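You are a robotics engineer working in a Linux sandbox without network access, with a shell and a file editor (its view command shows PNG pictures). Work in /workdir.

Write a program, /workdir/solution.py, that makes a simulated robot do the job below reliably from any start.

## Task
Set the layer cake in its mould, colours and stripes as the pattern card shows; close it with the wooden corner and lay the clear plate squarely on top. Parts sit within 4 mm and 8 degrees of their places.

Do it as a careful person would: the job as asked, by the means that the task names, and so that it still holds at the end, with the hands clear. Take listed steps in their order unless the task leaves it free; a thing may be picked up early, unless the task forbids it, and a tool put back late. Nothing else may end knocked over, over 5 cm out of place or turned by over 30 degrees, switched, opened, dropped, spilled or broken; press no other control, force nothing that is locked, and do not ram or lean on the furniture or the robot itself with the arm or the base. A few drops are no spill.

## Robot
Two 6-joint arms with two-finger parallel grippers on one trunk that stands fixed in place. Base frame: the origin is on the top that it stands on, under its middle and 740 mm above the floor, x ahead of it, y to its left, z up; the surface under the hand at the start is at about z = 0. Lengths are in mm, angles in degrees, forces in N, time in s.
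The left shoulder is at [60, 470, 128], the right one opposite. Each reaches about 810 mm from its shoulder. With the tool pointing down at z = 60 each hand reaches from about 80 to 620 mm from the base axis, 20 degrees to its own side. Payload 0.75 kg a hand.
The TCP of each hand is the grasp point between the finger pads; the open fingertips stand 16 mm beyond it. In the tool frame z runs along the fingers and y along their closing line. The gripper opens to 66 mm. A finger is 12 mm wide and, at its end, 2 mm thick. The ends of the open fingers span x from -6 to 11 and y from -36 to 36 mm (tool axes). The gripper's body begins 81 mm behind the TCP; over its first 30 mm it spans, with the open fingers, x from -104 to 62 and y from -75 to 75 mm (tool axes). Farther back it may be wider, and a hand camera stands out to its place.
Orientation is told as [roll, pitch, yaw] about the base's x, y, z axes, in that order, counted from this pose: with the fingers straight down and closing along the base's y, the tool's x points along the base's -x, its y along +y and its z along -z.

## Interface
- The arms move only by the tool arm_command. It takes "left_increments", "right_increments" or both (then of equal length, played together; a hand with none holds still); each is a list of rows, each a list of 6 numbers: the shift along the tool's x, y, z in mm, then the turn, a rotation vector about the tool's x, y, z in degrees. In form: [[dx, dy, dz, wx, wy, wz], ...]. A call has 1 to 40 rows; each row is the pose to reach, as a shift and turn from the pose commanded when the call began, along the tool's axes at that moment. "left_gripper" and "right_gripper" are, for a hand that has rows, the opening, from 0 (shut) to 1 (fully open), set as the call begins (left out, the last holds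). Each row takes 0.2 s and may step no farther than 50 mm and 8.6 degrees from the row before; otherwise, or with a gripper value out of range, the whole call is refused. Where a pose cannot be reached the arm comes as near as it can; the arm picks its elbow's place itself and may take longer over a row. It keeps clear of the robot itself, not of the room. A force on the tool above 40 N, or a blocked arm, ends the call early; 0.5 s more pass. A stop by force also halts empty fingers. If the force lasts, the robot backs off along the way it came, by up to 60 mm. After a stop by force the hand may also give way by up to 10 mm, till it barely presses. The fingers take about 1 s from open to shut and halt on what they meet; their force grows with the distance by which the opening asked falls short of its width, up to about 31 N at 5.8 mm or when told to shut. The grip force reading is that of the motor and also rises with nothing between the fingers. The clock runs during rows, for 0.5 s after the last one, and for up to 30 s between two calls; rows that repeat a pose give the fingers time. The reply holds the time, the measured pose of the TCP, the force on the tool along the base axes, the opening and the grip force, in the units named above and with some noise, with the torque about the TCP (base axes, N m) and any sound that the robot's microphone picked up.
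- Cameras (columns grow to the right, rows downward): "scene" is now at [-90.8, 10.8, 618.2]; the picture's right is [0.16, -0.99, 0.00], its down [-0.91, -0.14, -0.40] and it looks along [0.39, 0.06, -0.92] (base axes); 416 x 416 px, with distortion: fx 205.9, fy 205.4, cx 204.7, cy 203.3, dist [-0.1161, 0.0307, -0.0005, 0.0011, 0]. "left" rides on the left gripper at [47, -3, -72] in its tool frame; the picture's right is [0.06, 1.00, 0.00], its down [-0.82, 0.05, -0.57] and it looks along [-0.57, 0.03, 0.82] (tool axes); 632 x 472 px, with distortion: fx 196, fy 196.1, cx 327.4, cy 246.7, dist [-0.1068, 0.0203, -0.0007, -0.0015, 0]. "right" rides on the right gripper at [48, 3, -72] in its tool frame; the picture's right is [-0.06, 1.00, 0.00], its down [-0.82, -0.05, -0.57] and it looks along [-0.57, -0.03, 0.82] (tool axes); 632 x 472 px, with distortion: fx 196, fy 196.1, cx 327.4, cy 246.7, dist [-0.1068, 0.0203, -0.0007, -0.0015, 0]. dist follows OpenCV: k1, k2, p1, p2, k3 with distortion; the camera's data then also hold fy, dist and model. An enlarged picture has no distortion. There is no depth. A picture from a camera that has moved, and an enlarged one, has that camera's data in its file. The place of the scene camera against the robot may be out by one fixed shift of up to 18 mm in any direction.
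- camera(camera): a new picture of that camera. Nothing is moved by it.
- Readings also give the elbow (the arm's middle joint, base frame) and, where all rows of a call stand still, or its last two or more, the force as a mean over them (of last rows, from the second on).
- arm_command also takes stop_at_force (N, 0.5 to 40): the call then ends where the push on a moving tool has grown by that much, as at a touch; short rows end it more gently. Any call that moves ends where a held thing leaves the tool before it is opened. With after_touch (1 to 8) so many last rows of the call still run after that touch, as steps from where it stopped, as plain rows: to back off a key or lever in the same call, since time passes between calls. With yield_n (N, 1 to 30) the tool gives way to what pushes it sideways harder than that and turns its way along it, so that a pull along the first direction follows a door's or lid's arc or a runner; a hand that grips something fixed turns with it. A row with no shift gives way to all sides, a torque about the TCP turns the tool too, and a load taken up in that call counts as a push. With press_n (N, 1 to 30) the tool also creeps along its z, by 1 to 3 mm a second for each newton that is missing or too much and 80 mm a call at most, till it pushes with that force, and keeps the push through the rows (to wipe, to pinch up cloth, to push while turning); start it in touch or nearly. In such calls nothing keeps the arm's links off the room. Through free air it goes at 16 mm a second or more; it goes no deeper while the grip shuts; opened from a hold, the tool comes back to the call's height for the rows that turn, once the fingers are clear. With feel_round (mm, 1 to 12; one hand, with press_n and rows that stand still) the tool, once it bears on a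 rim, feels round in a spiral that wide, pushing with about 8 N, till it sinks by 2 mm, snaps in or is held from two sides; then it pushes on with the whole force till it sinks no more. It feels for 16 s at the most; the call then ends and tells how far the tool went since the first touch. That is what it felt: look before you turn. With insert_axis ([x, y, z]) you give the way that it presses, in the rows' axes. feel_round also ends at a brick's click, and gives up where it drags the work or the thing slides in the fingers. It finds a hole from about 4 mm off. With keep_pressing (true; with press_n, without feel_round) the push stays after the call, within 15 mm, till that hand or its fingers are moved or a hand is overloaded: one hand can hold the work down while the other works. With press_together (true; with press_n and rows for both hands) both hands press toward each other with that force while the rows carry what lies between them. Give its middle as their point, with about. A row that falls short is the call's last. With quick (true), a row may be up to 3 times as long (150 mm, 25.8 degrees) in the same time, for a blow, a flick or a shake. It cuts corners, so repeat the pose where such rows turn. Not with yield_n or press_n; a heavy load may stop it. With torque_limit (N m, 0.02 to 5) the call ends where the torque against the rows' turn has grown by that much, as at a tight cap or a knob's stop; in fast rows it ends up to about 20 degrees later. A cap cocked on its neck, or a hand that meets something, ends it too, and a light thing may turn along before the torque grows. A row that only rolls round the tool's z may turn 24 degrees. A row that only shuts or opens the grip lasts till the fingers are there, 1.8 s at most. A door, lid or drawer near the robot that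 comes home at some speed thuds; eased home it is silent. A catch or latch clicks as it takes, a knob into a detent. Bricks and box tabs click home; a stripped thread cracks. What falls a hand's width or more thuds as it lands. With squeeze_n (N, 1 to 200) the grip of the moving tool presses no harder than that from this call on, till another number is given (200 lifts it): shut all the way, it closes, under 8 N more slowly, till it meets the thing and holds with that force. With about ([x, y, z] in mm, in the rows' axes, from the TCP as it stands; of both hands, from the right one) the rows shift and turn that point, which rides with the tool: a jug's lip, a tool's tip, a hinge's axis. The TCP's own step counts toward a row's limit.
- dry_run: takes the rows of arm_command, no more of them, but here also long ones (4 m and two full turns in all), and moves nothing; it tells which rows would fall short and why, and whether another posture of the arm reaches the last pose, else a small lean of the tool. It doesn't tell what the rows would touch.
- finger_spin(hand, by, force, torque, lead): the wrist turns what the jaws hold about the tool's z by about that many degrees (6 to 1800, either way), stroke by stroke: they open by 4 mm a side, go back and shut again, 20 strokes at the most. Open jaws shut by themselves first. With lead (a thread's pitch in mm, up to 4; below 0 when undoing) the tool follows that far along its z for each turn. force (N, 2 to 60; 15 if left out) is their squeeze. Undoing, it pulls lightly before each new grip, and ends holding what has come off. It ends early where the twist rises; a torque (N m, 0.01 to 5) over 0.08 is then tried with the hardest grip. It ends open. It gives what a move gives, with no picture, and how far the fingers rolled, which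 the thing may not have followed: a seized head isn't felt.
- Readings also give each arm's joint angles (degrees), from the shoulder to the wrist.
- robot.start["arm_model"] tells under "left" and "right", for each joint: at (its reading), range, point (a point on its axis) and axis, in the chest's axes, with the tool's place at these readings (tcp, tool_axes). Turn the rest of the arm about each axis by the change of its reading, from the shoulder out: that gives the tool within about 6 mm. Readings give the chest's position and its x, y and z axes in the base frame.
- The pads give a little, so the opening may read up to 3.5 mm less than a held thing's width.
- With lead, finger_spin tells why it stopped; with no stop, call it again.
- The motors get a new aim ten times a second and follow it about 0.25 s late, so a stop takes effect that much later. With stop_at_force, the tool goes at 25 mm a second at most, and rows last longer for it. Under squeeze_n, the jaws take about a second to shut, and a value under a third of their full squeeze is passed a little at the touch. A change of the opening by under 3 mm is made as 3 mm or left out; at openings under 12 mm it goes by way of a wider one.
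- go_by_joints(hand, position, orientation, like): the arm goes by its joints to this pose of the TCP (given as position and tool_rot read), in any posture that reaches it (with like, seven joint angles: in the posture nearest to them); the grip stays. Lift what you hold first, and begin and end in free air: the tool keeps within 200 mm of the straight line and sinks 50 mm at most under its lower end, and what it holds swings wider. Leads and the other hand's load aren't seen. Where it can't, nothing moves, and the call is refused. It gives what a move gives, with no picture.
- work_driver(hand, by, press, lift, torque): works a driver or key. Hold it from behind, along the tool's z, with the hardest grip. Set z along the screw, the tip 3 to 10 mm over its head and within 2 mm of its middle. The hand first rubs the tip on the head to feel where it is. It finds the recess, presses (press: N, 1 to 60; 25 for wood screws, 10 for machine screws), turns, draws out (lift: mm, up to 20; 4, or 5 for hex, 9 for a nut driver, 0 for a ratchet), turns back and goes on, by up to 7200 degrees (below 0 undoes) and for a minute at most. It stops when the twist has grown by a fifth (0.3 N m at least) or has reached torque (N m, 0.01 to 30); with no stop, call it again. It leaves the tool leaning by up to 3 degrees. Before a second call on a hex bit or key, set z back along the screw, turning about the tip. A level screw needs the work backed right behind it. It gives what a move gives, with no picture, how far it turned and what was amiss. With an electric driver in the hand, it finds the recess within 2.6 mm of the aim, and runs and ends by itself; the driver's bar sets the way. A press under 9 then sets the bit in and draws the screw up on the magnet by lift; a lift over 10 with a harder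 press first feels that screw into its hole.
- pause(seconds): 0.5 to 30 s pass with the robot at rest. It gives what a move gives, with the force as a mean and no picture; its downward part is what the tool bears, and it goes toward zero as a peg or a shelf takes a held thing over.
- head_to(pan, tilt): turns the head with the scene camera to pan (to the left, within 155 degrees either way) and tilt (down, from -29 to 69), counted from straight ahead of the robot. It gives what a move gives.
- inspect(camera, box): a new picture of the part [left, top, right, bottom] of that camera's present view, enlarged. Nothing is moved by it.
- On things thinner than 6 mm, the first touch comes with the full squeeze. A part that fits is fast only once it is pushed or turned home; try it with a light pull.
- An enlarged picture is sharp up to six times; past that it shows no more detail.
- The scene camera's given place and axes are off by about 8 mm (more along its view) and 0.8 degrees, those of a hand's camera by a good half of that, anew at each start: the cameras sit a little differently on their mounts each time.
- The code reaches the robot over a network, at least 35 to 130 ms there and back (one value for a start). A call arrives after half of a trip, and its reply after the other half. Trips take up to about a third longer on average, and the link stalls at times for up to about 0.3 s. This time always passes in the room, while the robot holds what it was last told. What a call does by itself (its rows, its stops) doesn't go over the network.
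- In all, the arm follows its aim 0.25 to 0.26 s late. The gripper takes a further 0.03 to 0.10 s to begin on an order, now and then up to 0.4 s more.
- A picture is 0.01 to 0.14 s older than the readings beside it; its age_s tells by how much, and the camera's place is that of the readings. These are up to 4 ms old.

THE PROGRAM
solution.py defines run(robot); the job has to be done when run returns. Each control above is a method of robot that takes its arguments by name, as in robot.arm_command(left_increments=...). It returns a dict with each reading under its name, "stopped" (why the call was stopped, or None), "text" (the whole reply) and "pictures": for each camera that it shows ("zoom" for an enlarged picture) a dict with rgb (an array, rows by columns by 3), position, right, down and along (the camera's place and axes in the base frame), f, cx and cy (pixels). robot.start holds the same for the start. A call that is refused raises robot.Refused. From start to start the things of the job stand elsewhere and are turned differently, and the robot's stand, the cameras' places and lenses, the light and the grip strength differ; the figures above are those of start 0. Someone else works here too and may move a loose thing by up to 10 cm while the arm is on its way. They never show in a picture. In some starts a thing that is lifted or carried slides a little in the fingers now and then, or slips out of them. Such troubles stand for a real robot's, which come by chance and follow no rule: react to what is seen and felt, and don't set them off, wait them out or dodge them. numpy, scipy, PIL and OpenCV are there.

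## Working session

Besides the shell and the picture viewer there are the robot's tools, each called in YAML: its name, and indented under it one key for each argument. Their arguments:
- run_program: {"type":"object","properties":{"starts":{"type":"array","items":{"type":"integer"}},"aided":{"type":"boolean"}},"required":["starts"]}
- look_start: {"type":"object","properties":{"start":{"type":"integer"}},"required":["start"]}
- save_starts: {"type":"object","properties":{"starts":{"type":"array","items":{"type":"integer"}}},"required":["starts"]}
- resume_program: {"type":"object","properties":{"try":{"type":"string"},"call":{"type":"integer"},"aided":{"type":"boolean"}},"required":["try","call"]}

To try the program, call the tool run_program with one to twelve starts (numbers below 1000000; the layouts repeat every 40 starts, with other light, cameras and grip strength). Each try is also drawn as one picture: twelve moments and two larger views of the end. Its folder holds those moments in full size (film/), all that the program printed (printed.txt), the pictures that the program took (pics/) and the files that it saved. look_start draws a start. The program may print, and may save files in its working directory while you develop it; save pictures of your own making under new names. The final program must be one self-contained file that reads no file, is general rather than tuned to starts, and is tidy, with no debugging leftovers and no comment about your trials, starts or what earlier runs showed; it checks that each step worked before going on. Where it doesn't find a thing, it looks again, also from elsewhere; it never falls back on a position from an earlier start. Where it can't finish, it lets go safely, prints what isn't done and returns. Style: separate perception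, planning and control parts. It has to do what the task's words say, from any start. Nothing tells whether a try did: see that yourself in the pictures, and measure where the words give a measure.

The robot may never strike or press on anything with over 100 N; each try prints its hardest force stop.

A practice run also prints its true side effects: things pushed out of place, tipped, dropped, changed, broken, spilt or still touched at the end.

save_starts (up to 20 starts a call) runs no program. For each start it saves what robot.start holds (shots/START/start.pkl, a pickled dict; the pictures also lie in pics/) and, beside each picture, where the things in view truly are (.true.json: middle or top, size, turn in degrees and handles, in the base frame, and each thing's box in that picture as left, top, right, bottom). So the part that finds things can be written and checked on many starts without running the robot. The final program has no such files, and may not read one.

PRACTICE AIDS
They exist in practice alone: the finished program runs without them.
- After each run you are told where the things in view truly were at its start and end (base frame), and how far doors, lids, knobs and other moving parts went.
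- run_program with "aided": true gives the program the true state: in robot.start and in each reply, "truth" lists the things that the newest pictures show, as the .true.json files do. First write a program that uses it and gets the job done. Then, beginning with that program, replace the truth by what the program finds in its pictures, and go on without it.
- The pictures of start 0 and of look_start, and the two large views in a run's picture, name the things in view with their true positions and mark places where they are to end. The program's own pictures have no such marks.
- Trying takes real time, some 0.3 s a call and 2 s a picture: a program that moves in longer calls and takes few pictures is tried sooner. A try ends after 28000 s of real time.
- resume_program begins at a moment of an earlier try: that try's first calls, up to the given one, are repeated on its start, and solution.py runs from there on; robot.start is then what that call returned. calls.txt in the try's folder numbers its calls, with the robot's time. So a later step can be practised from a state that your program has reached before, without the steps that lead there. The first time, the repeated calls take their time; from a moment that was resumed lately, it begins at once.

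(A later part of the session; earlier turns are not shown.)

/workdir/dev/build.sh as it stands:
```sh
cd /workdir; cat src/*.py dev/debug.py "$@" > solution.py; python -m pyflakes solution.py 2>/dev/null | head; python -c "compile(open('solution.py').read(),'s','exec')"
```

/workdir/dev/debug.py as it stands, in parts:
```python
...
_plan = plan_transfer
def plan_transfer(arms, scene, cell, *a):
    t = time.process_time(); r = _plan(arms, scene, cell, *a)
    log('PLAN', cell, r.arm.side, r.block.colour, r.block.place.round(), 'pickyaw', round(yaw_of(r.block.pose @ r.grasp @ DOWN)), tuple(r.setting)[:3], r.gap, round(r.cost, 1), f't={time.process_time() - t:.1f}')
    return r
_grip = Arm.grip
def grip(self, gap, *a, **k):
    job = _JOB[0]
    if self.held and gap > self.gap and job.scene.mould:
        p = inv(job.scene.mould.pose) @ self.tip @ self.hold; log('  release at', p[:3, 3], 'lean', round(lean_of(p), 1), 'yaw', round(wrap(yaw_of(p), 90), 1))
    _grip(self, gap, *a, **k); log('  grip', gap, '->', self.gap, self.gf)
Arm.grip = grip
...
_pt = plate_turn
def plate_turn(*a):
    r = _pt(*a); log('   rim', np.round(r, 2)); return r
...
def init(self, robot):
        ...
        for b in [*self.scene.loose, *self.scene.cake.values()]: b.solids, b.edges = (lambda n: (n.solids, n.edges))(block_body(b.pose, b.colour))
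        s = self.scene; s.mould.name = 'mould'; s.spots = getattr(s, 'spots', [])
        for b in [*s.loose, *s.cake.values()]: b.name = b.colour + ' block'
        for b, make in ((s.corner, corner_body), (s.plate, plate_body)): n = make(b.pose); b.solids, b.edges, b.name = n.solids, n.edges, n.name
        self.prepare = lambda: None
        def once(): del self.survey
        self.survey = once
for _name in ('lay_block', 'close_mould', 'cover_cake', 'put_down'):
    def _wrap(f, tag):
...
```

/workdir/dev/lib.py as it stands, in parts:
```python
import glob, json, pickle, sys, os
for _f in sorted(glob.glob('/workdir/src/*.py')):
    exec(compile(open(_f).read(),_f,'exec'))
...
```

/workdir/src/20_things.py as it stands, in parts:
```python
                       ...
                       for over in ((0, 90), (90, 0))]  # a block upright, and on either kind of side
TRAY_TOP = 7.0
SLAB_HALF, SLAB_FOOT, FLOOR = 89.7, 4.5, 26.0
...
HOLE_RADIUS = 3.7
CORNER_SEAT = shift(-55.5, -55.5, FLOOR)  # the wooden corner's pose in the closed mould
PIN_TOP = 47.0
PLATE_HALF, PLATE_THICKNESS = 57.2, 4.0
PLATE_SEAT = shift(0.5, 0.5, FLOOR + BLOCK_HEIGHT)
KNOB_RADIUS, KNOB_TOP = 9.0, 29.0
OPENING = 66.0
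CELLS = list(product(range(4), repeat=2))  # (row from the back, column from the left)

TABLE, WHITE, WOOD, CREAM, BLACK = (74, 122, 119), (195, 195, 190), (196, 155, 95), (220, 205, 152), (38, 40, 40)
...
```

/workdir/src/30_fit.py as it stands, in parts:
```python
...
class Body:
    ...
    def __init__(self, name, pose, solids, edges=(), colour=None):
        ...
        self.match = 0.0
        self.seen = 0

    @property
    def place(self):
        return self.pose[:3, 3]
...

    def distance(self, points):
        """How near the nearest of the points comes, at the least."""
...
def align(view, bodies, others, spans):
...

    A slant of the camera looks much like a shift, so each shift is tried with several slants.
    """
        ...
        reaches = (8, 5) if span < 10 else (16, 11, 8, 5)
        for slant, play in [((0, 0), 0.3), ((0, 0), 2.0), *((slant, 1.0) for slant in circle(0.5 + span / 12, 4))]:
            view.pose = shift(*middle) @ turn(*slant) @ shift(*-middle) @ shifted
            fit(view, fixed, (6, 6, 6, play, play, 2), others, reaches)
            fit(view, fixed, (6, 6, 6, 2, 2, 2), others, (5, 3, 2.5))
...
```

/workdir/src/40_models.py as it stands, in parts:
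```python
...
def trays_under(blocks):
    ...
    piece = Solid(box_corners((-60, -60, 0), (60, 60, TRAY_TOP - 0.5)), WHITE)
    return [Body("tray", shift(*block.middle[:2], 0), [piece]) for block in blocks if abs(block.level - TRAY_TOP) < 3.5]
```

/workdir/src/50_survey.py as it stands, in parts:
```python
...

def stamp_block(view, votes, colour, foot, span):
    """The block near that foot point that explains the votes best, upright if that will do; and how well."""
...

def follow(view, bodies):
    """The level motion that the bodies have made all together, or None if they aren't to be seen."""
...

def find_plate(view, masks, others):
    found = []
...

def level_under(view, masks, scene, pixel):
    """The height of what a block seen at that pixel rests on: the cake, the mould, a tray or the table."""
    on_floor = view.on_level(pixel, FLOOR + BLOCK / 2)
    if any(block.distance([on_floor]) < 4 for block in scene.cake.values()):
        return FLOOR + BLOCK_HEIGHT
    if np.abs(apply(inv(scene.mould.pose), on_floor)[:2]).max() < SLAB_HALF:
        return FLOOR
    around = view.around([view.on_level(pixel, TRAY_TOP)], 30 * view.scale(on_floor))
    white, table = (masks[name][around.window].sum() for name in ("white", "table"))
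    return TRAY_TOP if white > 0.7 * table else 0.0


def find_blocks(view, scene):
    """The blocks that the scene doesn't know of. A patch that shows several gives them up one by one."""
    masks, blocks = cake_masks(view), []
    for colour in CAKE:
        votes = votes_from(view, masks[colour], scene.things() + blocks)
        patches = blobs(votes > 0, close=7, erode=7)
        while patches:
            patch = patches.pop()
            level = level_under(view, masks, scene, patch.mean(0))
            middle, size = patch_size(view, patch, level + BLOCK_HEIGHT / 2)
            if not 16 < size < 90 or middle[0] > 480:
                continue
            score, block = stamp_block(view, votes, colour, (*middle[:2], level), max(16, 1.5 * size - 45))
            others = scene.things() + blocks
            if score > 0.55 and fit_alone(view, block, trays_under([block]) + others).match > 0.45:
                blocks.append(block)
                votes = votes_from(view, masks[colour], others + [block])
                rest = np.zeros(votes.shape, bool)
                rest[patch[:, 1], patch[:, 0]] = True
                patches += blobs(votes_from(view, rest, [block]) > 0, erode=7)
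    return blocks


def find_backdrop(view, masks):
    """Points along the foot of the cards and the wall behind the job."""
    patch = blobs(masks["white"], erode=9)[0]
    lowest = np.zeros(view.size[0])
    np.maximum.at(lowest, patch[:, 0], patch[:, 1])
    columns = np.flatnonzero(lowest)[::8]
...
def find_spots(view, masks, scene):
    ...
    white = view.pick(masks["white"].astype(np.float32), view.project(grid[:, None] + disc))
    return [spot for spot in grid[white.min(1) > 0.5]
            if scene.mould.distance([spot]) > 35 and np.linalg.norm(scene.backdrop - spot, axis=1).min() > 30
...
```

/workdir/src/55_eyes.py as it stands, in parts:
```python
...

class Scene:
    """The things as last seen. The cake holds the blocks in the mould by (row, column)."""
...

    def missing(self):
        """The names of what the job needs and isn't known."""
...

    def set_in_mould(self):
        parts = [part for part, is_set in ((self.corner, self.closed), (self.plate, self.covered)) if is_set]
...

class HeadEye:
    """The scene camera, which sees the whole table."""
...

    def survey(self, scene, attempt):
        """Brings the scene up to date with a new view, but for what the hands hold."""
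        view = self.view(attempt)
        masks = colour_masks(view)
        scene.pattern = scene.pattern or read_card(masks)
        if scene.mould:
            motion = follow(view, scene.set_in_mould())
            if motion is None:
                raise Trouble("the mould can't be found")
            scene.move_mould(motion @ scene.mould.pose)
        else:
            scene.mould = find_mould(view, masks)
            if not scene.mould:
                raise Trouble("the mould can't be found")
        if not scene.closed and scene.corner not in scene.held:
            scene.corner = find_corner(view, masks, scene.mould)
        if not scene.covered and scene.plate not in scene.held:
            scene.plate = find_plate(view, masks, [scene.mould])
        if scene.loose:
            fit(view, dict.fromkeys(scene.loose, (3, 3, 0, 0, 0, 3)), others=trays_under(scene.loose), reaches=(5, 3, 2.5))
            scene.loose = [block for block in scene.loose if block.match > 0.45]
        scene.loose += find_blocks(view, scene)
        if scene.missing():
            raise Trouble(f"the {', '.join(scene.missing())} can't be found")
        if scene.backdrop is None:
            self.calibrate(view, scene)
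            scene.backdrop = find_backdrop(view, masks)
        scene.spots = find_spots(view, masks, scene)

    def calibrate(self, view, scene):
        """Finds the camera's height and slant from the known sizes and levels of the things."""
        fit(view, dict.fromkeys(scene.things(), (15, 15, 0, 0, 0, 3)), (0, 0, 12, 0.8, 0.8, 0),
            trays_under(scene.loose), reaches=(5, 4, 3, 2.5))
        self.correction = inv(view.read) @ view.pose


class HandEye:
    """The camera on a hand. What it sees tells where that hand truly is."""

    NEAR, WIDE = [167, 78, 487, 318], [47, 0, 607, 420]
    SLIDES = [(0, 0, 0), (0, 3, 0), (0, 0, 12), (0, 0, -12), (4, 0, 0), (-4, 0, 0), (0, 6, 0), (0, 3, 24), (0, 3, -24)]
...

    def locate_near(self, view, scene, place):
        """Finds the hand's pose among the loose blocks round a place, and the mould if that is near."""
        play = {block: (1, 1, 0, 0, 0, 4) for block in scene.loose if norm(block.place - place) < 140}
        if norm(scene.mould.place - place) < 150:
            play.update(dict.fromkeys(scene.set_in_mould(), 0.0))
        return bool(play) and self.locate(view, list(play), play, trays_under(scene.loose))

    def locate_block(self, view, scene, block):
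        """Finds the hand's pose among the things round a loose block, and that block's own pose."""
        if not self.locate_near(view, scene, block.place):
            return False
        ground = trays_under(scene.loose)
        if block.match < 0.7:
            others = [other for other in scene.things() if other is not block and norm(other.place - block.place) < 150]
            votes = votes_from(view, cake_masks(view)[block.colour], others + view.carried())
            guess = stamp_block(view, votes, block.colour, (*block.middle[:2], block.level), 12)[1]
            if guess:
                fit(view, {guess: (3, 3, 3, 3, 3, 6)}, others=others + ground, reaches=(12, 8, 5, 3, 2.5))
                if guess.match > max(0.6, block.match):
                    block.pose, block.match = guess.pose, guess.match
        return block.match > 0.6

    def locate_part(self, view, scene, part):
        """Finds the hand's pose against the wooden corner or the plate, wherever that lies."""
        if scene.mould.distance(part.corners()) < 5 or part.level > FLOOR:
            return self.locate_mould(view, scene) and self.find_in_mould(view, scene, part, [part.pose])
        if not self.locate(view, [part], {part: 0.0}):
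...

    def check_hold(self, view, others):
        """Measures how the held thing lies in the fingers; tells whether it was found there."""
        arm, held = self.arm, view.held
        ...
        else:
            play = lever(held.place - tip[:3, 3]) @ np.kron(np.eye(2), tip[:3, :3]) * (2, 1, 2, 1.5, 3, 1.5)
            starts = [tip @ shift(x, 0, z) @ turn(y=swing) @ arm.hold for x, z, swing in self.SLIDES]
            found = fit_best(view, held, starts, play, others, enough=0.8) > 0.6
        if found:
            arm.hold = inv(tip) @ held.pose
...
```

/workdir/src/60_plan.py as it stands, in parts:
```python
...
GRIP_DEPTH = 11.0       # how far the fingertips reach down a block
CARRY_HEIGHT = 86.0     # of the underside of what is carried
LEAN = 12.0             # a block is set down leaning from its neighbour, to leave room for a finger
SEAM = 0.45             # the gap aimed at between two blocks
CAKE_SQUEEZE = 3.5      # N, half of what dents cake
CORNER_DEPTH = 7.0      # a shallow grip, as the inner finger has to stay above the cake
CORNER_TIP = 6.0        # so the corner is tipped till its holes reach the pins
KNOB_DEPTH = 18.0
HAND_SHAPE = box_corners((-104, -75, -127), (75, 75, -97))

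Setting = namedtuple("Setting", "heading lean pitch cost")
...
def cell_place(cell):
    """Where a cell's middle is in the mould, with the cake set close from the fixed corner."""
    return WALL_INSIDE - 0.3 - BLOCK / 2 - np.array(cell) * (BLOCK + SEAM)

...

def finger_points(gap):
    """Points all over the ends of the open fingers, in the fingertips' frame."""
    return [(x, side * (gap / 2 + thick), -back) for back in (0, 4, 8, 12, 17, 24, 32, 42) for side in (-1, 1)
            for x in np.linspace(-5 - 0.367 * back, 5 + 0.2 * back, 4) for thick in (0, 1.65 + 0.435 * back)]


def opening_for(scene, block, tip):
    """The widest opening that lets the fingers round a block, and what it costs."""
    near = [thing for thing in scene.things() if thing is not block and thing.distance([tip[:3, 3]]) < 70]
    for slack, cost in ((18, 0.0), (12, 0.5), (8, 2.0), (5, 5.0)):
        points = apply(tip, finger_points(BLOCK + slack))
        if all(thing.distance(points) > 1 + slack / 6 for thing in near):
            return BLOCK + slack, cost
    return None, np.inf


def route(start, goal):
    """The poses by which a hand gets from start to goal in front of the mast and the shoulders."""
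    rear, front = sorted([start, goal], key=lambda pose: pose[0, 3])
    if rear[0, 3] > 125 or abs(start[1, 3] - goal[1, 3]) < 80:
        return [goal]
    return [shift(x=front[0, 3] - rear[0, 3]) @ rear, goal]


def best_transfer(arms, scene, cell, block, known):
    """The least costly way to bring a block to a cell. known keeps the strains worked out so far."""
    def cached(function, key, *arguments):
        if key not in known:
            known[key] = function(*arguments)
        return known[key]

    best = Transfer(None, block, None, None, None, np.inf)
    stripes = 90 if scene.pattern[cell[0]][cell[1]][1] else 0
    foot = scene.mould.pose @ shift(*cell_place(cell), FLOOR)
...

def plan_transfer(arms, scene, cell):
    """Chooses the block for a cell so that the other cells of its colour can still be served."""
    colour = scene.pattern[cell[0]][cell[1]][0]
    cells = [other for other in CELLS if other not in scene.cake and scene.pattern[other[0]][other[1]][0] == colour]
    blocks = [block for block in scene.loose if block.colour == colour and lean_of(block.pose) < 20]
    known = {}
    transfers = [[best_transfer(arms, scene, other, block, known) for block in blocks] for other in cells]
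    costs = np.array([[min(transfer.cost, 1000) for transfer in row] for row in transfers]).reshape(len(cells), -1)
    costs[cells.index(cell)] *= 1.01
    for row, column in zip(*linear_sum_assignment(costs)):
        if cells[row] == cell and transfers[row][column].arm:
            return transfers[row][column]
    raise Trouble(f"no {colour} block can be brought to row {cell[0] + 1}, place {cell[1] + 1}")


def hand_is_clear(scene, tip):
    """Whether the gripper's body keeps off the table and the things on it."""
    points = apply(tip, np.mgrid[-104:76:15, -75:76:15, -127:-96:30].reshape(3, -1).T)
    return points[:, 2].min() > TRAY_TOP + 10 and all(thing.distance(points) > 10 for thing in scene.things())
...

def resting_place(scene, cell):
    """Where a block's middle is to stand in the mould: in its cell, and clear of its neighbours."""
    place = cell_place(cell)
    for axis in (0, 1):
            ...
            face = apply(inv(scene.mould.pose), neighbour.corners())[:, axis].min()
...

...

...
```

```bash
cd /workdir && python - <<'E'
exec(open('dev/ed.py').read())
f='src/20_things.py'
between(f,"RESTS =","TRAY_TOP",'''PITCH = 27.6                            # from block to block in the cake
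RESTS = [turn(), turn(x=90), turn(y=90)]  # a block upright, and on either kind of side
LEANS = [tilt for angle in range(15, 90, 15) for tilt in (turn(x=angle), turn(y=angle), turn(x=90) @ turn(z=angle))]
''')
sub(f,"PLATE_HALF, PLATE_THICKNESS = 57.2, 4.0","PLATE_HALF, PLATE_THICKNESS = 56.5, 4.0")
sub(f,"shift(0.5, 0.5, FLOOR + BLOCK_HEIGHT)","shift(z=FLOOR + BLOCK_HEIGHT)")
sub(f,"CORNER_SEAT = shift(-55.5, -55.5, FLOOR)","CORNER_SEAT = shift(-55.6, -55.6, FLOOR)")

f='src/30_fit.py'
between(f,"        for slant, play in","            fit(view, fixed, (6, 6, 6, play",'''        slants = [turn(*slant) for slant in circle(0.5 + span / 12, 4)]
        asides = [shift(*aside) for aside in circle(min(span / 2, 14), 4)]
        for change, play in [(turn(), 0.3), (turn(), 2.0), *product(asides, [0.3]), *product(slants, [1.0])]:
            view.pose = shift(*middle) @ change @ shift(*-middle) @ shifted
''')
sub(f,"A slant of the camera looks much like a shift, so each shift is tried with several slants.","One edge may pass for another, and a slant for a shift, so it tries from several poses.")

f='src/50_survey.py'
between(f,"def stamp_block","def follow",'''def stamp_blocks(view, votes, colour, middle, level, span, tilts):
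    """Blocks near that middle with each of the tilts, each with how well it explains the votes; the best first."""
    guesses = []
    for tilt in tilts:
        for yaw in range(0, 360, 15) if np.abs(tilt[2, :3]).max() < 0.99 else range(0, 180, 10):
            guess = block_body(turn(z=yaw) @ tilt @ shift(z=-BLOCK_HEIGHT / 2), colour)
            guess.pose = shift(*view.on_level(view.project(middle), level - guess.level)) @ guess.pose
            guesses.append((stamp(view, votes, guess, span), guess))
    return sorted(guesses, key=lambda entry: -entry[0])


def votes_from(view, mask, bodies, colour=None):
    """1 on the mask and -1 beside it, but 0 on the bodies, unless the mask's colour can't be theirs."""
    votes = np.where(mask, 1, -1).astype(np.float32)
    for body in sorted(bodies, key=lambda body: -norm(body.middle - view.pose[:3, 3])):
        covered = np.zeros(mask.shape, np.uint8)
        for solid in body.solids:
            hull = cv2.convexHull(view.project(apply(body.pose, solid.corners)).round().astype(np.int32))
            cv2.fillConvexPoly(covered, hull, 1)
            cv2.polylines(covered, [hull], True, 1, 2)
        if colour and body.colour != colour and (body.colour or colour != "orange"):
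            covered &= ~mask
        votes[covered > 0] = 0
    return votes


def make_out_block(view, block, others, levels, span):
    """Measures how a block lies that is only roughly known, even if it has tumbled; tells whether it could."""
    votes = votes_from(view, cake_masks(view)[block.colour], others + view.carried(), block.colour)
    others = others + trays_under([block, *others])
    middle, best = block.middle, (block.match, block.pose)
    for tilts in (RESTS, LEANS):
        guesses = [guess for level in levels for guess in stamp_blocks(view, votes, block.colour, middle, level, span, tilts)[:3]]
        starts = [guess.pose for _, guess in sorted(guesses, key=lambda entry: -entry[0])]
        best = max(best, (fit_best(view, block, starts, (4, 4, 6, 6, 6, 6), others), block.pose), key=lambda entry: entry[0])
        if best[0] > 0.8:
            break
    block.match, block.pose = best
    return block.match > 0.6


''')
between(f,"def level_under","def find_backdrop",'''def level_under(view, masks, scene, pixel):
    """The height of what a block seen at that pixel rests on: the cake, the mould, a tray or the table."""
    on_cake, on_floor = (view.on_level(pixel, level + BLOCK / 2) for level in (FLOOR + BLOCK_HEIGHT, FLOOR))
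    if any(block.distance([on_cake - (0, 0, BLOCK)]) < 2 for block in scene.cake.values()):
        return FLOOR + BLOCK_HEIGHT
    if np.abs(apply(inv(scene.mould.pose), on_floor)[:2]).max() < SLAB_HALF:
        return FLOOR
    around = view.around([view.on_level(pixel, TRAY_TOP)], 30 * view.scale(on_floor))
    white, table = (masks[name][around.window].sum() for name in ("white", "table"))
    return TRAY_TOP if white > 0.7 * table else 0.0


def find_blocks(view, scene, colour, count):
    """Up to so many blocks that the scene doesn't know of. A patch that shows several gives them up one by one.

    A block that can't be made out well has a low match: it lies about there, but not just so.
    """
    masks, blocks, doubtful = cake_masks(view), [], []
    known = scene.things() + view.carried()
    votes = votes_from(view, masks[colour], known, colour)
    patches = blobs(votes > 0, close=7, erode=7)
    while patches:
        patch = patches.pop()
        level = level_under(view, masks, scene, patch.mean(0))
        middle, size = patch_size(view, patch, level + BLOCK_HEIGHT / 2)
        if not 14 < size < 90 or not scene.has_room_at(middle):
            continue
        span = max(16, 1.5 * size - 45)
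        score, block = stamp_blocks(view, votes, colour, middle, level, span, RESTS[:1])[0]
        if score < 0.7:
            score, block = stamp_blocks(view, votes, colour, middle, level, span, RESTS)[0]
        fit_alone(view, block, trays_under([block]) + known + blocks)
        if score > 0.55 and block.match > 0.6:
            blocks.append(block)
            votes = votes_from(view, masks[colour], known + blocks, colour)
            rest = np.zeros(votes.shape, bool)
            rest[patch[:, 1], patch[:, 0]] = True
            patches += blobs(votes_from(view, rest, [block]) > 0, erode=7)
        elif scene.backdrop is not None:
            block.match = min(score, 0.5)
            doubtful.append(block)
    return sorted(blocks + doubtful, key=lambda block: -block.match)[:count]


''')
between(f,"    return [spot for spot in grid",None,'''    return [spot for spot in grid[white.min(1) > 0.5] if scene.mould.distance([spot]) > 35 and scene.has_room_at(spot + (25, 0, 0))]
''')
between(f,"def find_plate","def level_under",'''def find_plate(view, masks, scene):
    """The plate on the table, or on the cake."""
    found, others = [], [thing for thing in scene.things() if thing is not scene.plate]
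    for patch in blobs(masks["black"], erode=3):
        over_cake = apply(inv(scene.mould.pose), view.on_level(patch.mean(0), PLATE_SEAT[2, 3] + 16))
        level = PLATE_SEAT[2, 3] if np.abs(over_cake[:2]).max() < WALL_INSIDE else 0.0
        middle, size = patch_size(view, patch, level + 16)
        if 13 < size < 27 and scene.has_room_at(middle):
            plate = fit_alone(view, plate_body(shift(*middle[:2], level)), others)
            if plate.match > 0.6 and square_up(view, plate, others):
                found.append(plate)
    return max(found, key=lambda plate: plate.match, default=None)


''')
f='src/40_models.py'
sub(f,"for block in blocks if abs(block.level - TRAY_TOP) < 3.5]","for block in blocks\n            if block.colour and abs(block.level - TRAY_TOP) < 3.5]")

f='src/55_eyes.py'
between(f,"    def missing","    def set_in_mould",'''    def lacking(self, colour):
        """How many blocks of that colour the pattern needs beyond those that are known."""
        needed = [cell[0] for row in self.pattern for cell in row]
        return needed.count(colour) - [thing.colour for thing in [*self.things(), *self.held]].count(colour)

    def missing(self):
        """The names of what the job needs and isn't known."""
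        names = [name for name in ("corner", "plate") if not getattr(self, name)]
        return names + [colour + " block" for colour in CAKE if self.lacking(colour) > 0]

    def has_room_at(self, point):
        """Whether a point is before the cards."""
        if self.backdrop is None:
            return point[0] < 480
        return point[0] < min(520, self.backdrop[np.abs(self.backdrop[:, 1] - point[1]).argsort()[:3], 0].min())

    def is_on_mould(self, thing):
        local = apply(inv(self.mould.pose), thing.corners())
        return bool((np.abs(local[:, :2]).max(1) < SLAB_HALF).any())

''')
between(f,"    def survey(self, scene, attempt)","    def calibrate",'''    def survey(self, scene, attempt):
        """Brings the scene up to date with a new view, but for what the hands hold."""
        view = self.view(attempt)
        masks = colour_masks(view)
        scene.pattern = scene.pattern or read_card(masks)
        if not scene.pattern:
            raise Trouble("the pattern card can't be read")
        if not scene.mould:
            scene.mould = find_mould(view, masks)
        motion = follow(view, scene.set_in_mould()) if scene.mould else None
        if motion is None:
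            raise Trouble("the mould can't be found")
        scene.move_mould(motion @ scene.mould.pose)
        self.survey_parts(view, masks, scene)
        self.survey_blocks(view, scene)
        if scene.backdrop is None and not scene.missing():
            self.calibrate(view, scene)
            scene.backdrop = find_backdrop(view, masks)
        if scene.backdrop is not None:
            scene.spots = find_spots(view, masks, scene)

    def survey_parts(self, view, masks, scene):
        if not scene.closed and scene.corner not in scene.held:
            scene.corner = find_corner(view, masks, scene.mould) or find_fallen_corner(view, masks, scene)
        if not scene.covered and scene.plate not in scene.held:
            scene.plate = find_plate(view, masks, scene)

    def survey_blocks(self, view, scene):
        if scene.loose:
            fit(view, dict.fromkeys(scene.loose, (3, 3, 0, 0, 0, 3)), others=scene.set_in_mould() + trays_under(scene.loose),
                reaches=(5, 3, 2.5))
            scene.loose = [block for block in scene.loose if block.match > 0.6]
        add_lacking_blocks(view, scene)
        if scene.cake and not scene.missing() and all(block.match > 0.6 for block in scene.loose):
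            cake = list(scene.cake.values())
            fit(view, dict.fromkeys(cake, 0.0), others=[thing for thing in scene.things() if thing not in cake], reaches=(2.5,))
            scene.cake = {cell: block for cell, block in scene.cake.items() if block.match > 0.25 or block.seen < 10}
            add_lacking_blocks(view, scene)

''')
sub(f,"class HeadEye:",'''def add_lacking_blocks(view, scene):
    for colour in CAKE:
        if scene.lacking(colour) > 0:
            scene.loose += find_blocks(view, scene, colour, scene.lacking(colour))


class HeadEye:''')
between(f,"    def locate_near","    def locate_part",'''    def locate_near(self, view, scene, place):
        """Finds the hand's pose among the well-known blocks round a place, and the mould if that is near."""
        play = {block: (1, 1, 0, 0, 0, 4) for block in scene.loose if norm(block.place - place) < 140 and block.is_known}
        if norm(scene.mould.place - place) < 150:
            play.update(dict.fromkeys(scene.set_in_mould(), 0.0))
        others = [block for block in scene.loose if block not in play] + trays_under(scene.loose)
        return bool(play) and self.locate(view, list(play), play, others)

    def locate_block(self, view, scene, block):
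        """Finds the hand's pose among the things round a loose block, and that block's own pose."""
        if not self.locate_near(view, scene, block.place):
            return False
        others = scene.around(block)
        if block.match < 0.75:
            fit_best(view, block, [block.pose], (2, 2, 2, 3, 3, 4), others + trays_under(scene.loose))
        return block.match > 0.6

    def make_out(self, view, scene, block):
        """Finds how a block lies of which only the rough place is known."""
        self.locate_near(view, scene, block.place)
        levels = (0.0, FLOOR, FLOOR + BLOCK_HEIGHT / 2, FLOOR + BLOCK_HEIGHT) if scene.is_on_mould(block) else (TRAY_TOP, FLOOR)
        block.match = 0.0
        block.is_known = make_out_block(view, block, scene.around(block), levels, 22)
        return block.is_known

''')
sub(f,"    def is_on_mould",'''    def around(self, thing):
        return [other for other in self.things() if other is not thing and other.distance([thing.middle]) < 120]

    def is_on_mould''')
sub(f,"        if scene.mould.distance(part.corners()) < 5 or part.level > FLOOR:\n            return self.locate_mould(view, scene) and","        if scene.is_on_mould(part):\n            return self.locate_mould(view, scene, [part]) and")
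sub(f,'''    def check_hold(self, view, others):
        """Measures how the held thing lies in the fingers; tells whether it was found there."""''','''    def check_hold(self, view, others, anew=False):
        """Tells whether the held thing is in the fingers; measures how it lies there, anew or if it has slid."""''')
sub(f,'''            play = lever(held.place - tip[:3, 3]) @ np.kron(np.eye(2), tip[:3, :3]) * (2, 1, 2, 1.5, 3, 1.5)
            starts = [tip @ shift(x, 0, z) @ turn(y=swing) @ arm.hold for x, z, swing in self.SLIDES]
            found = fit_best(view, held, starts, play, others, enough=0.8) > 0.6
''','''            fit(view, {held: 0.0}, others=others, reaches=(2.5,))
            if anew or held.match < 0.75:
                play = lever(held.place - tip[:3, 3]) @ np.kron(np.eye(2), tip[:3, :3]) * (2, 1, 2, 1.5, 3, 1.5)
                starts = [tip @ shift(x, 0, z) @ turn(y=swing) @ arm.hold for x, z, swing in self.SLIDES]
                fit_best(view, held, starts, play, others, enough=0.8)
            found = held.match > 0.6
''')
f='src/30_fit.py'
sub(f,"        self.seen = 0\n\n","        self.seen = 0\n        self.is_known = True\n\n")
f='src/50_survey.py'
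sub(f,"            block.match = min(score, 0.5)\n","            block.match, block.is_known = min(score, 0.5), False\n")
sub(f,"    A block that can't be made out well has a low match: it lies about there, but not just so.\n","    A block that can't be made out well, or has fallen, isn't known: it lies about there, but not just so.\n")
sub(f,"            blocks.append(block)\n","            block.is_known = lean_of(block.pose) < 45 and level < FLOOR\n            blocks.append(block)\n")
sub(f,"def plate_turn",'''def find_fallen_corner(view, masks, scene):
    """The wooden corner where it lies askew, on the mould or against it."""
    others = [thing for thing in scene.things() if thing is not scene.corner]
    part = view.around([scene.mould.place], 260 * view.scale(scene.mould.place))
    guesses = []
    for level, yaw in product((FLOOR, FLOOR + BLOCK_HEIGHT), range(0, 360, 90)):
        guess = corner_body(scene.mould.pose @ turn(z=yaw) @ shift(-60, -60, level))
        score, motion = search(part, [guess], 130, np.arange(-45, 45, 5), cells=32)
        guesses.append((score, motion @ guess.pose))
    corner = corner_body(max(guesses, key=lambda entry: entry[0])[1])
    pivot = shift(30, 30, LEG_HEIGHT)
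    starts = [corner.pose @ pivot @ turn(*tilt) @ inv(pivot) for tilt in [(0, 0), *circle(12, 8), *circle(24, 8)]]
    if scene.corner:
        starts.insert(0, scene.corner.pose)
    return corner if fit_best(view, corner, starts, (8, 8, 15, 8, 8, 6), others) > 0.65 else None


def plate_turn''')

f='src/60_plan.py'
sub(f,"SEAM = 0.45             # the gap aimed at between two blocks\n","SEAM = 0.3              # the least gap aimed at between two blocks\n")
sub(f,'''    """Where a cell's middle is in the mould, with the cake set close from the fixed corner."""
    return WALL_INSIDE - 0.3 - BLOCK / 2 - np.array(cell) * (BLOCK + SEAM)''','''    """Where a cell's middle is in the mould."""
    return (1.5 - np.array(cell)) * PITCH''')
sub(f,"face - BLOCK / 2 - SEAM / 2)","face - BLOCK / 2 - SEAM)")
sub(f,"    place = cell_place(cell)\n","    place = cell_place(cell) + SEAM\n")
between(f,"def finger_points","def route",'''def finger_points(gap):
    """Points all over the open fingers, in the fingertips' frame."""
    return [(x, side * (gap / 2 + thick), -back) for back in (0, 4, 8, 12, 17, 24, 32, 42, 52, 62) for side in (-1, 1)
            for x in np.linspace(-5 - 0.367 * back, 5 + 0.2 * back, 4) for thick in (0, 1.65 + 0.435 * back)]


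def finger_room(scene, tip, gap, but):
    """How far the fingers keep from all things but one."""
    points = apply(tip, finger_points(gap))
    return min(thing.distance(points) for thing in [scene.mould, *scene.around(but)])


def opening_for(scene, thing, tip, width=BLOCK):
    """The widest opening that lets the fingers round a thing, and what it costs."""
    for slack, cost in ((18, 0.0), (12, 0.5), (8, 2.0), (5, 5.0), (3, 12.0)):
        if finger_room(scene, tip, width + slack, thing) > slack / 4:
            return width + slack, cost
    return None, np.inf


def hand_is_clear(scene, tip):
    """Whether the gripper's body keeps off the table and the things on it."""
    points = apply(tip, np.mgrid[-104:77:15, -75:76:15, -127:-96:30].reshape(3, -1).T)
    return points[:, 2].min() > TRAY_TOP + 10 and all(thing.distance(points) > 8 for thing in scene.things())


def above(tip, height):
    """The fingertips' pose drawn upward, as nearly as that can be done square to their closing line."""
    way = np.array([0, 0, 1]) - tip[2, 1] * tip[:3, 1]
    return shift(*way * height / way[2]) @ tip


''')
between(f,"def hand_is_clear(scene, tip):\n    \"\"\"Whether the gripper's body keeps off the table and the things on it.\"\"\"\n    points = apply(tip, np.mgrid[-104:76","def resting_place",'''def put_down_pitches(hold):
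    """The pitches of the hand at which a block so held comes to rest, upright if it can, each with its cost."""
    choices = []
    for pitch in range(-45, 46, 3):
        carried = turn(y=pitch) @ DOWN @ hold
        tilt = np.degrees(np.arccos(min(1.0, np.abs(carried[2, :3]).max())))
        if tilt < 18:
            choices.append((40 * (lean_of(carried) > 45) + (tilt / 5) ** 2 + (pitch / 15) ** 2, pitch))
    return sorted(choices)


def plan_put_down(arm, scene, block, hold):
    """The fingertips' pose with which a block so held is best set on a tray, and what that costs."""
    things = [thing for thing in scene.things() if thing is not block]
    places = []
    for spot in scene.spots:
        room = min(thing.distance([spot + (0, 0, 20)]) for thing in things)
        if room > 32:
            places.append((max(0.0, 55 - room) / 4 + abs(arm.chain.radius(shift(*spot)) - 330) / 80, tuple(spot)))
    places.sort()
    apart = [entry for k, entry in enumerate(places) if all(norm(np.subtract(entry[1], other[1])) > 13 for other in places[:k])]
    trials = sorted((cost + place_cost + abs(yaw) / 90, pitch, yaw, spot) for cost, pitch in put_down_pitches(hold)
                    for place_cost, spot in (apart + places[::7])[:12] for yaw in range(-180, 180, 30))
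    best = (None, np.inf)
    for cost, pitch, yaw, spot in trials:
        if cost >= best[1]:
            break
        tip = turn(z=yaw) @ turn(y=pitch) @ DOWN
        corners = apply(tip @ hold, block.solids[0].corners)
        tip[:3, 3] = np.subtract(spot, (*corners.mean(0)[:2], corners[:, 2].min()))
        fingers = apply(tip, finger_points(OPENING))
        if hand_is_clear(scene, tip) and all(thing.distance(fingers) > 3 for thing in things):
            best = min(best, (tip, cost + strain(arm, scene, tip, CARRY_HEIGHT - TRAY_TOP)), key=lambda entry: entry[1])
    return best


def stray_grasps(block):
    """The grasps that a block offers however it lies, each with the width between the fingers and a cost."""
    for axis, width in zip(block.pose[:3, :3].T, (BLOCK, BLOCK, BLOCK_HEIGHT)):
        if abs(axis[2]) < 0.6:
            up = np.array([0, 0, 1]) - axis[2] * axis
            frame = shift(*block.middle)
            frame[:3, :3] = np.c_[np.cross(axis, up) / norm(up), axis, up / norm(up)]
            height = min(apply(inv(frame), block.corners())[:, 2].max(), BLOCK_HEIGHT / 2) - GRIP_DEPTH
            for half, pitch, aside in product((0, 180), (0, -15, 15, -30, 30, -38, 38, -45, 45), (0, -5, 5)):
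                tip = frame @ turn(z=half) @ shift(aside, 0, height) @ turn(y=pitch) @ DOWN
                yield inv(block.pose) @ tip, width, (pitch / 15) ** 2 + abs(aside) / 2 + 20 * axis[2] ** 2


def plan_relay(arms, scene, block):
    """How a stray block is taken up so that it can be stood on a tray, or at least be laid there."""
    trials = []
    for grasp, width, cost in stray_grasps(block):
        pitches = put_down_pitches(inv(grasp))
        if pitches:
            trials.append((cost + pitches[0][0], cost, grasp, width))
    best = Transfer(None, block, None, None, None, np.inf)
    for least, cost, grasp, width in sorted(trials, key=lambda trial: trial[0]):
        tip = block.pose @ grasp
        if least + 4 >= best.cost:
            break
        gap, squeezing = opening_for(scene, block, tip, width)
        for arm in arms if gap and hand_is_clear(scene, tip) else []:
            taking = squeezing + strain(arm, scene, tip, CARRY_HEIGHT - block.level)
            if least + taking + 4 < best.cost:
                total = cost + taking + plan_put_down(arm, scene, block, inv(grasp))[1]
                best = min(best, Transfer(arm, block, grasp, gap, None, total), key=lambda transfer: transfer.cost)
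    if not best.arm:
        raise Trouble(f"the {block.name} lies where no hand can take it")
    return best


''')
between(f,"def corner_grasps","def corner_over_pins",'''def fits_cell(scene, block, cell):
    """Whether a block stands in the mould as that cell needs it, and near enough to be pushed home."""
    colour, across = scene.pattern[cell[0]][cell[1]]
    pose = scene.in_mould(block)
    if pose[2, 2] < 0:
        pose = pose @ shift(z=BLOCK_HEIGHT) @ turn(x=180)
    return (block.colour == colour and lean_of(pose) < 12 and abs(pose[2, 3] - FLOOR) < 6
            and abs(wrap(yaw_of(pose) - 90 * across, 180)) < 15 and np.abs(pose[:2, 3] - cell_place(cell)).max() < 10)


def plan_push(arms, scene, cell, axis):
    """An arm, and its shut fingertips' poses before and after it pushes a block home along an axis of the mould."""
    block, way = scene.cake[cell], np.eye(3)[axis]
    place = scene.in_mould(block)[:3, 3]
    home = resting_place(scene, cell)[axis] + SEAM
    best = (np.inf, None, None, None)
    for arm, heading, aside in product(arms, (0, 90, 180, 270), (0, 4)):
        lead = inv(turn(z=heading) @ DOWN)[:3, :3] @ way
        lean, thickness = (26, 1.7) if abs(lead[1]) > 0.5 else (14, 5.0) if lead[0] > 0 else (23, 5.0)
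        contact = np.where(way, home - BLOCK / 2, place - (aside, aside, 0))
        contact[2] = PIN_TOP + 1.5
        after = shift(*contact) @ turn(*lean * np.cross(way, (0, 0, 1))) @ shift(*-thickness * way) @ turn(z=heading) @ DOWN
        before, after = (scene.mould.pose @ shift(*-back * way) @ after for back in (home - place[axis] + 5, 0))
        if min(finger_room(scene, tip, 0, block) for tip in (before, after)) > 1.5:
            cost = strain(arm, scene, after, 55) + lean / 10 + aside / 2 + abs(wrap(heading)) / 90
            best = min(best, (cost, arm, before, after), key=lambda entry: entry[0])
    return best[1:]


def corner_grasps():
    """The fingertips' poses on either leg of the wooden corner, best level with its centre of mass, with their costs."""
    return [(shift(*place, LEG_HEIGHT - CORNER_DEPTH) @ turn(z=heading + half) @ turn(y=pitch) @ DOWN,
             (along - 21) / 4 + (pitch / 6) ** 2)
            for along in (21, 45, 70, 100) for half in (0, 180) for pitch in (0, -15, 15)
            for place, heading in (((along, -LEG_WIDTH / 2), 0), ((-LEG_WIDTH / 2, along), 90))]


def plate_grasps():
    return [(shift(z=KNOB_TOP - KNOB_DEPTH) @ turn(z=heading) @ turn(y=pitch) @ DOWN, (pitch / 8) ** 2)
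            for heading in range(0, 360, 20) for pitch in (0, -14, 14, -26, 26)]


''')
between(f,"def plan_part",None,'''def plan_part(arms, scene, part, grasps, width, goal):
    """The arm, the grasp and the opening with which a part is best brought to its goal in the mould."""
    best = (np.inf, None, None, None)
    for grasp, least in sorted(grasps, key=lambda entry: entry[1]):
        if least >= best[0]:
            break
        gap, squeezing = opening_for(scene, part, part.pose @ grasp, width + 2)
        for arm in arms if gap else []:
            cost = least + squeezing
            for pose in (part.pose, scene.mould.pose @ goal):
                cost += strain(arm, scene, pose @ grasp, CARRY_HEIGHT - pose[2, 3]) + abs(yaw_of(pose @ grasp @ DOWN)) / 90
            best = min(best, (cost, arm, grasp, gap), key=lambda entry: entry[0])
    if not best[1]:
        raise Trouble(f"the {part.name} lies where no hand can take it")
    return best[1:]


def plan_put_back(arm, scene):
    """The fingertips' pose with which the held corner or plate is laid on the table, near where it came from."""
    part = arm.held
    rim = [(*point, 0) for point in circle(1.45 * PLATE_HALF, 24)] if part is scene.plate else part.edges.mean(1)
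    for aside in sorted(product(range(-200, 201, 25), repeat=2), key=norm):
        pose = flat(*arm.source[:2, 3] + aside, 0, yaw_of(arm.source))
        points, tip = apply(pose, rim), pose @ inv(arm.hold)
        if (points[:, 0].max() < 190 and points[:, 0].min() > -70 and np.hypot(*points[:, :2].T).min() > 80
                and all(thing.distance(raised(np.eye(4), 10)[:3, 3] + points) > 15 for thing in scene.things())
                and strain(arm, scene, tip, CARRY_HEIGHT) < np.inf):
            return tip
    return None
''')

f='src/70_arm.py'
between(f,"class Friction","class Arm",'''class Friction:
    """How far each joint comes to rest from its command: it sags, and it trails in either way."""

    def __init__(self):
        self.learnt = np.zeros((2, 6))
        self.recent = np.zeros((2, 6))

    def lag(self, way, radius):
        """way tells for each joint how it moves, from -1 through 0 (it is to stay) to 1."""
        out = (radius - 400) / 100
        sag = np.array([0.0, 0.84 + 0.265 * out, 0.53 + 0.035 * out, 0.0, -0.05, 0.0])
        trail = np.array([0.14, 0.65 + 0.165 * out, 0.34 - 0.035 * out, 0.16, 0.18, 0.135])
        down, up = self.learnt + self.recent
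        return sag - way * trail + (down * (1 - way) + up * (1 + way)) / 2

    def leave(self, degrees):
        """What was learnt lately holds only near that posture."""
        self.recent *= np.exp(-(degrees / 30) ** 2)

    def learn(self, way, miss):
        change = np.clip(miss, -0.3, 0.3) * np.array([way == -1, way == 1])
        self.learnt += 0.1 * change
        self.recent = np.clip(self.recent + 0.5 * change, -0.3, 0.3)


''')
between(f,"    def move(self","    def grip",'''    def follow(self, course, gap=None):
        """Runs through the joint angles, leading each joint by as much as it will lag."""
        if self.aim is None:
            self.anchor()
        self.friction.leave(norm(course[-1] - course[0]))
        way, aims = np.zeros(6), []
        for before, joints in zip(course, course[1:]):
            way = np.clip(way + (joints - before) / (0.025, 0.025, 0.04, 0.04, 0.04, 0.2), -1, 1)
            lag = self.friction.lag(way, self.chain.radius(self.chain.forward(joints)[0]))
            aims.append(self.chain.forward(joints - lag)[0])
        while aims:
            count = next((k for k, aim in enumerate(aims[:40]) if norm(step_between(self.aim, aim)[3:]) > 150), 40)
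            self.play(aims[:count], gap)
            aims = aims[count:]
        self.friction.learn(way, self.joints - course[-1])

    def move(self, *goals, speed=110.0, gap=None):
        self.follow(self.course(goals, speed), gap)

    def settle(self, goal, within=0.4, higher=1.0, lower=1.0, point=(0, 0, 0)):
        """Brings a point that rides with the fingertips to its place at the goal; tells whether it could.

        The big joints stick and slip, so small misses are made good by the wrist alone.
        """
        self.move(goal, speed=40.0)
        for _ in range(8):
            miss = apply(goal, point) - apply(self.tip, point)
            is_level = -higher <= miss[2] <= lower
            if is_level and norm(miss[:2]) <= within:
                return True
            if norm(miss[:2]) > 3 or norm(step_between(self.tip, goal)[3:]) > 2:
                self.move(goal, speed=40.0)
                continue
            pose, jacobian = self.chain.forward(self.joints)
            jacobian = lever(pose[:3, :3] @ apply(self.fingers, point)) @ jacobian
            moving = [3, 4] if is_level else [1, 3, 4]
            change = np.zeros(6)
            change[moving] = np.linalg.solve(jacobian[:len(moving), moving], miss[:len(moving)])
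            self.follow([self.joints, self.joints + change / 2, self.joints + change])
        return False

''')
E
cat > src/80_job.py <<'E'


# ----------------------------------------------------------------------------------------------
# Control, part 2: the steps of the job
# ----------------------------------------------------------------------------------------------

class Job:
    def __init__(self, robot):
        self.arms = [Arm(robot, side) for side in ("left", "right")]
        self.eyes = {arm: HandEye(robot, arm) for arm in self.arms}
        self.head = HeadEye(robot)
        self.scene = Scene()
        self.is_prepared = False

    # Getting about

    def travel(self, arm, goal, speed=160.0, gap=None):
        """Takes a hand straight up, till it and its load are above all things, and over to the goal."""
        for other in self.arms:
            if other is not arm:
                self.park(other)
        self.cross(arm, goal, speed, gap)

    def cross(self, arm, goal, speed=160.0, gap=None):
        lowest = arm.held_level() if arm.held else arm.tip[2, 3] - 15
        clear = self.scene.clear_height()
        start = above(arm.tip, max(0.0, clear - lowest))
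        if lowest < clear - 8:
            arm.move(start, speed=70)
        extra = clear - CARRY_HEIGHT
        over = route(start, raised(goal, extra))
        arm.move(*over, *([goal] if extra else []), speed=speed, gap=gap)

    def park(self, arm):
        """Takes a hand to its side, out of the other hand's way and of the scene camera's view."""
        goal = shift(230, 470 if arm.side == "left" else -470, 190) @ DOWN
        if norm(arm.tip[:3, 3] - goal[:3, 3]) > 40:
            self.cross(arm, goal)

    def look_from_above(self, place):
        """Has the arm that does it most easily hover over a place with open fingers; returns that arm."""
        choices = [(arm, shift(*place) @ turn(z=yaw) @ turn(y=pitch) @ DOWN, (pitch / 10) ** 2 + abs(yaw) / 45)
                   for arm in self.arms if not arm.held for yaw in (0, -60, 60) for pitch in (0, -20)]
        arm, tip, cost = min(((arm, tip, cost + strain(arm, self.scene, tip, 0)) for arm, tip, cost in choices),
                             key=lambda choice: choice[2])
        if cost == np.inf:
            raise Trouble(f"no hand can look at {np.round(place)}")
        self.travel(arm, tip, gap=OPENING)
        return arm

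    # Looking

    def prepare(self):
        for arm in self.arms:
            self.park(arm)
            for gap in (60, 45, 30):
                arm.grip(gap)
                if self.eyes[arm].find_fingers():
                    break
            else:
                raise Trouble(f"the {arm.side} fingers can't be made out")
        self.is_prepared = True

    def survey(self):
        """Clears the view and finds all things anew, from other angles and with a hand's camera if need be."""
        scene = self.scene
        for arm in self.arms:
            self.secure(arm)
            self.park(arm)
            arm.drift.forget_latest()
            if arm.held:
                self.eyes[arm].check_hold(self.eyes[arm].view(wide=not arm.held.colour), [])
        for attempt in range(len(self.head.AIMS)):
            try:
                self.head.survey(scene, attempt)
            except Trouble:
                if attempt == len(self.head.AIMS) - 1:
                    raise
                continue
            if not scene.missing():
                return
        for y in (0, 200, -200, 380, -380) if scene.backdrop is not None else []:
            self.eyes[self.look_from_above((scene.mould.place[0] + 30, scene.mould.place[1] * (y == 0) + y, 160))].search(scene)
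            if not scene.missing():
                return
        raise Trouble(f"the {' and the '.join(scene.missing())} can't be found")

    def look_at_block(self, arm, block, wide=False):
        eye = self.eyes[arm]
        if not eye.locate_block(eye.view(wide), self.scene, block):
            raise Trouble(f"the {block.name} isn't where it was")

    def look_at_part(self, arm, part):
        eye = self.eyes[arm]
        if not eye.locate_part(eye.view(wide=True), self.scene, part):
            raise Trouble(f"the {part.name} isn't where it was")

    def look_at_mould(self, arm, wide=False, anew=False, others=()):
        eye = self.eyes[arm]
        view = eye.view(wide)
        if not eye.locate_mould(view, self.scene, others):
            raise Trouble("the mould isn't where it was")
        if arm.held and not eye.check_hold(view, self.scene.set_in_mould(), anew):
            raise Trouble(f"the {arm.held.name} doesn't lie in the fingers as it did")
        return view

    def look_at_result(self, arm, thing, guesses):
        """Measures how a thing lies in the mould that should lie there as one of the guesses has it."""
        thing.pose = self.scene.mould.pose @ guesses[0]
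        view = self.look_at_mould(arm, wide=not thing.colour, others=[thing])
        if not self.eyes[arm].find_in_mould(view, self.scene, thing, [self.scene.mould.pose @ pose for pose in guesses]):
            raise Trouble(f"the {thing.name} isn't where it was set")
        return self.scene.in_mould(thing)

    # Taking and letting go

    def take(self, arm, thing):
        arm.held, arm.hold, arm.source = thing, inv(arm.tip) @ thing.pose, thing.pose
        self.scene.held.add(thing)
        width = thing.width(arm.tip[:3, 1])
        arm.grip(0, squeeze=CAKE_SQUEEZE if thing.colour else WOOD_SQUEEZE, rows=3)
        if not width - 7 < arm.gap < width + 2:
            raise Trouble(f"the fingers didn't shut on the {thing.name}")

    def let_go(self, arm, gap, rise=18.0):
        """Opens the fingers to the gap, and fully once they have risen clear."""
        self.scene.held.discard(arm.held)
        arm.held = None
        arm.grip(gap, rows=2)
        arm.move(raised(arm.tip, rise), speed=25)
        arm.move(raised(arm.tip, 30), gap=OPENING)

    def secure(self, arm):
        """After a mishap: lets go of a thing that has hardly been lifted, or else feels whether it is still held."""
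        if arm.held:
            arm.held.pose = arm.tip @ arm.hold
            if norm(arm.held.place - arm.source[:3, 3]) < 8:
                return self.let_go(arm, arm.gap + 10)
            arm.grip(0, rows=2)
            if arm.gap < 8:
                self.scene.held.discard(arm.held)
                arm.held = None

    def put_down(self, arm):
        """Sets what is held on a bare place: a block on a tray, a part on the table."""
        thing, scene, eye = arm.held, self.scene, self.eyes[arm]
        tip = plan_put_down(arm, scene, thing, arm.hold)[0] if thing.colour else plan_put_back(arm, scene)
        if tip is None:
            raise Trouble(f"there is no room to put the {thing.name} down")
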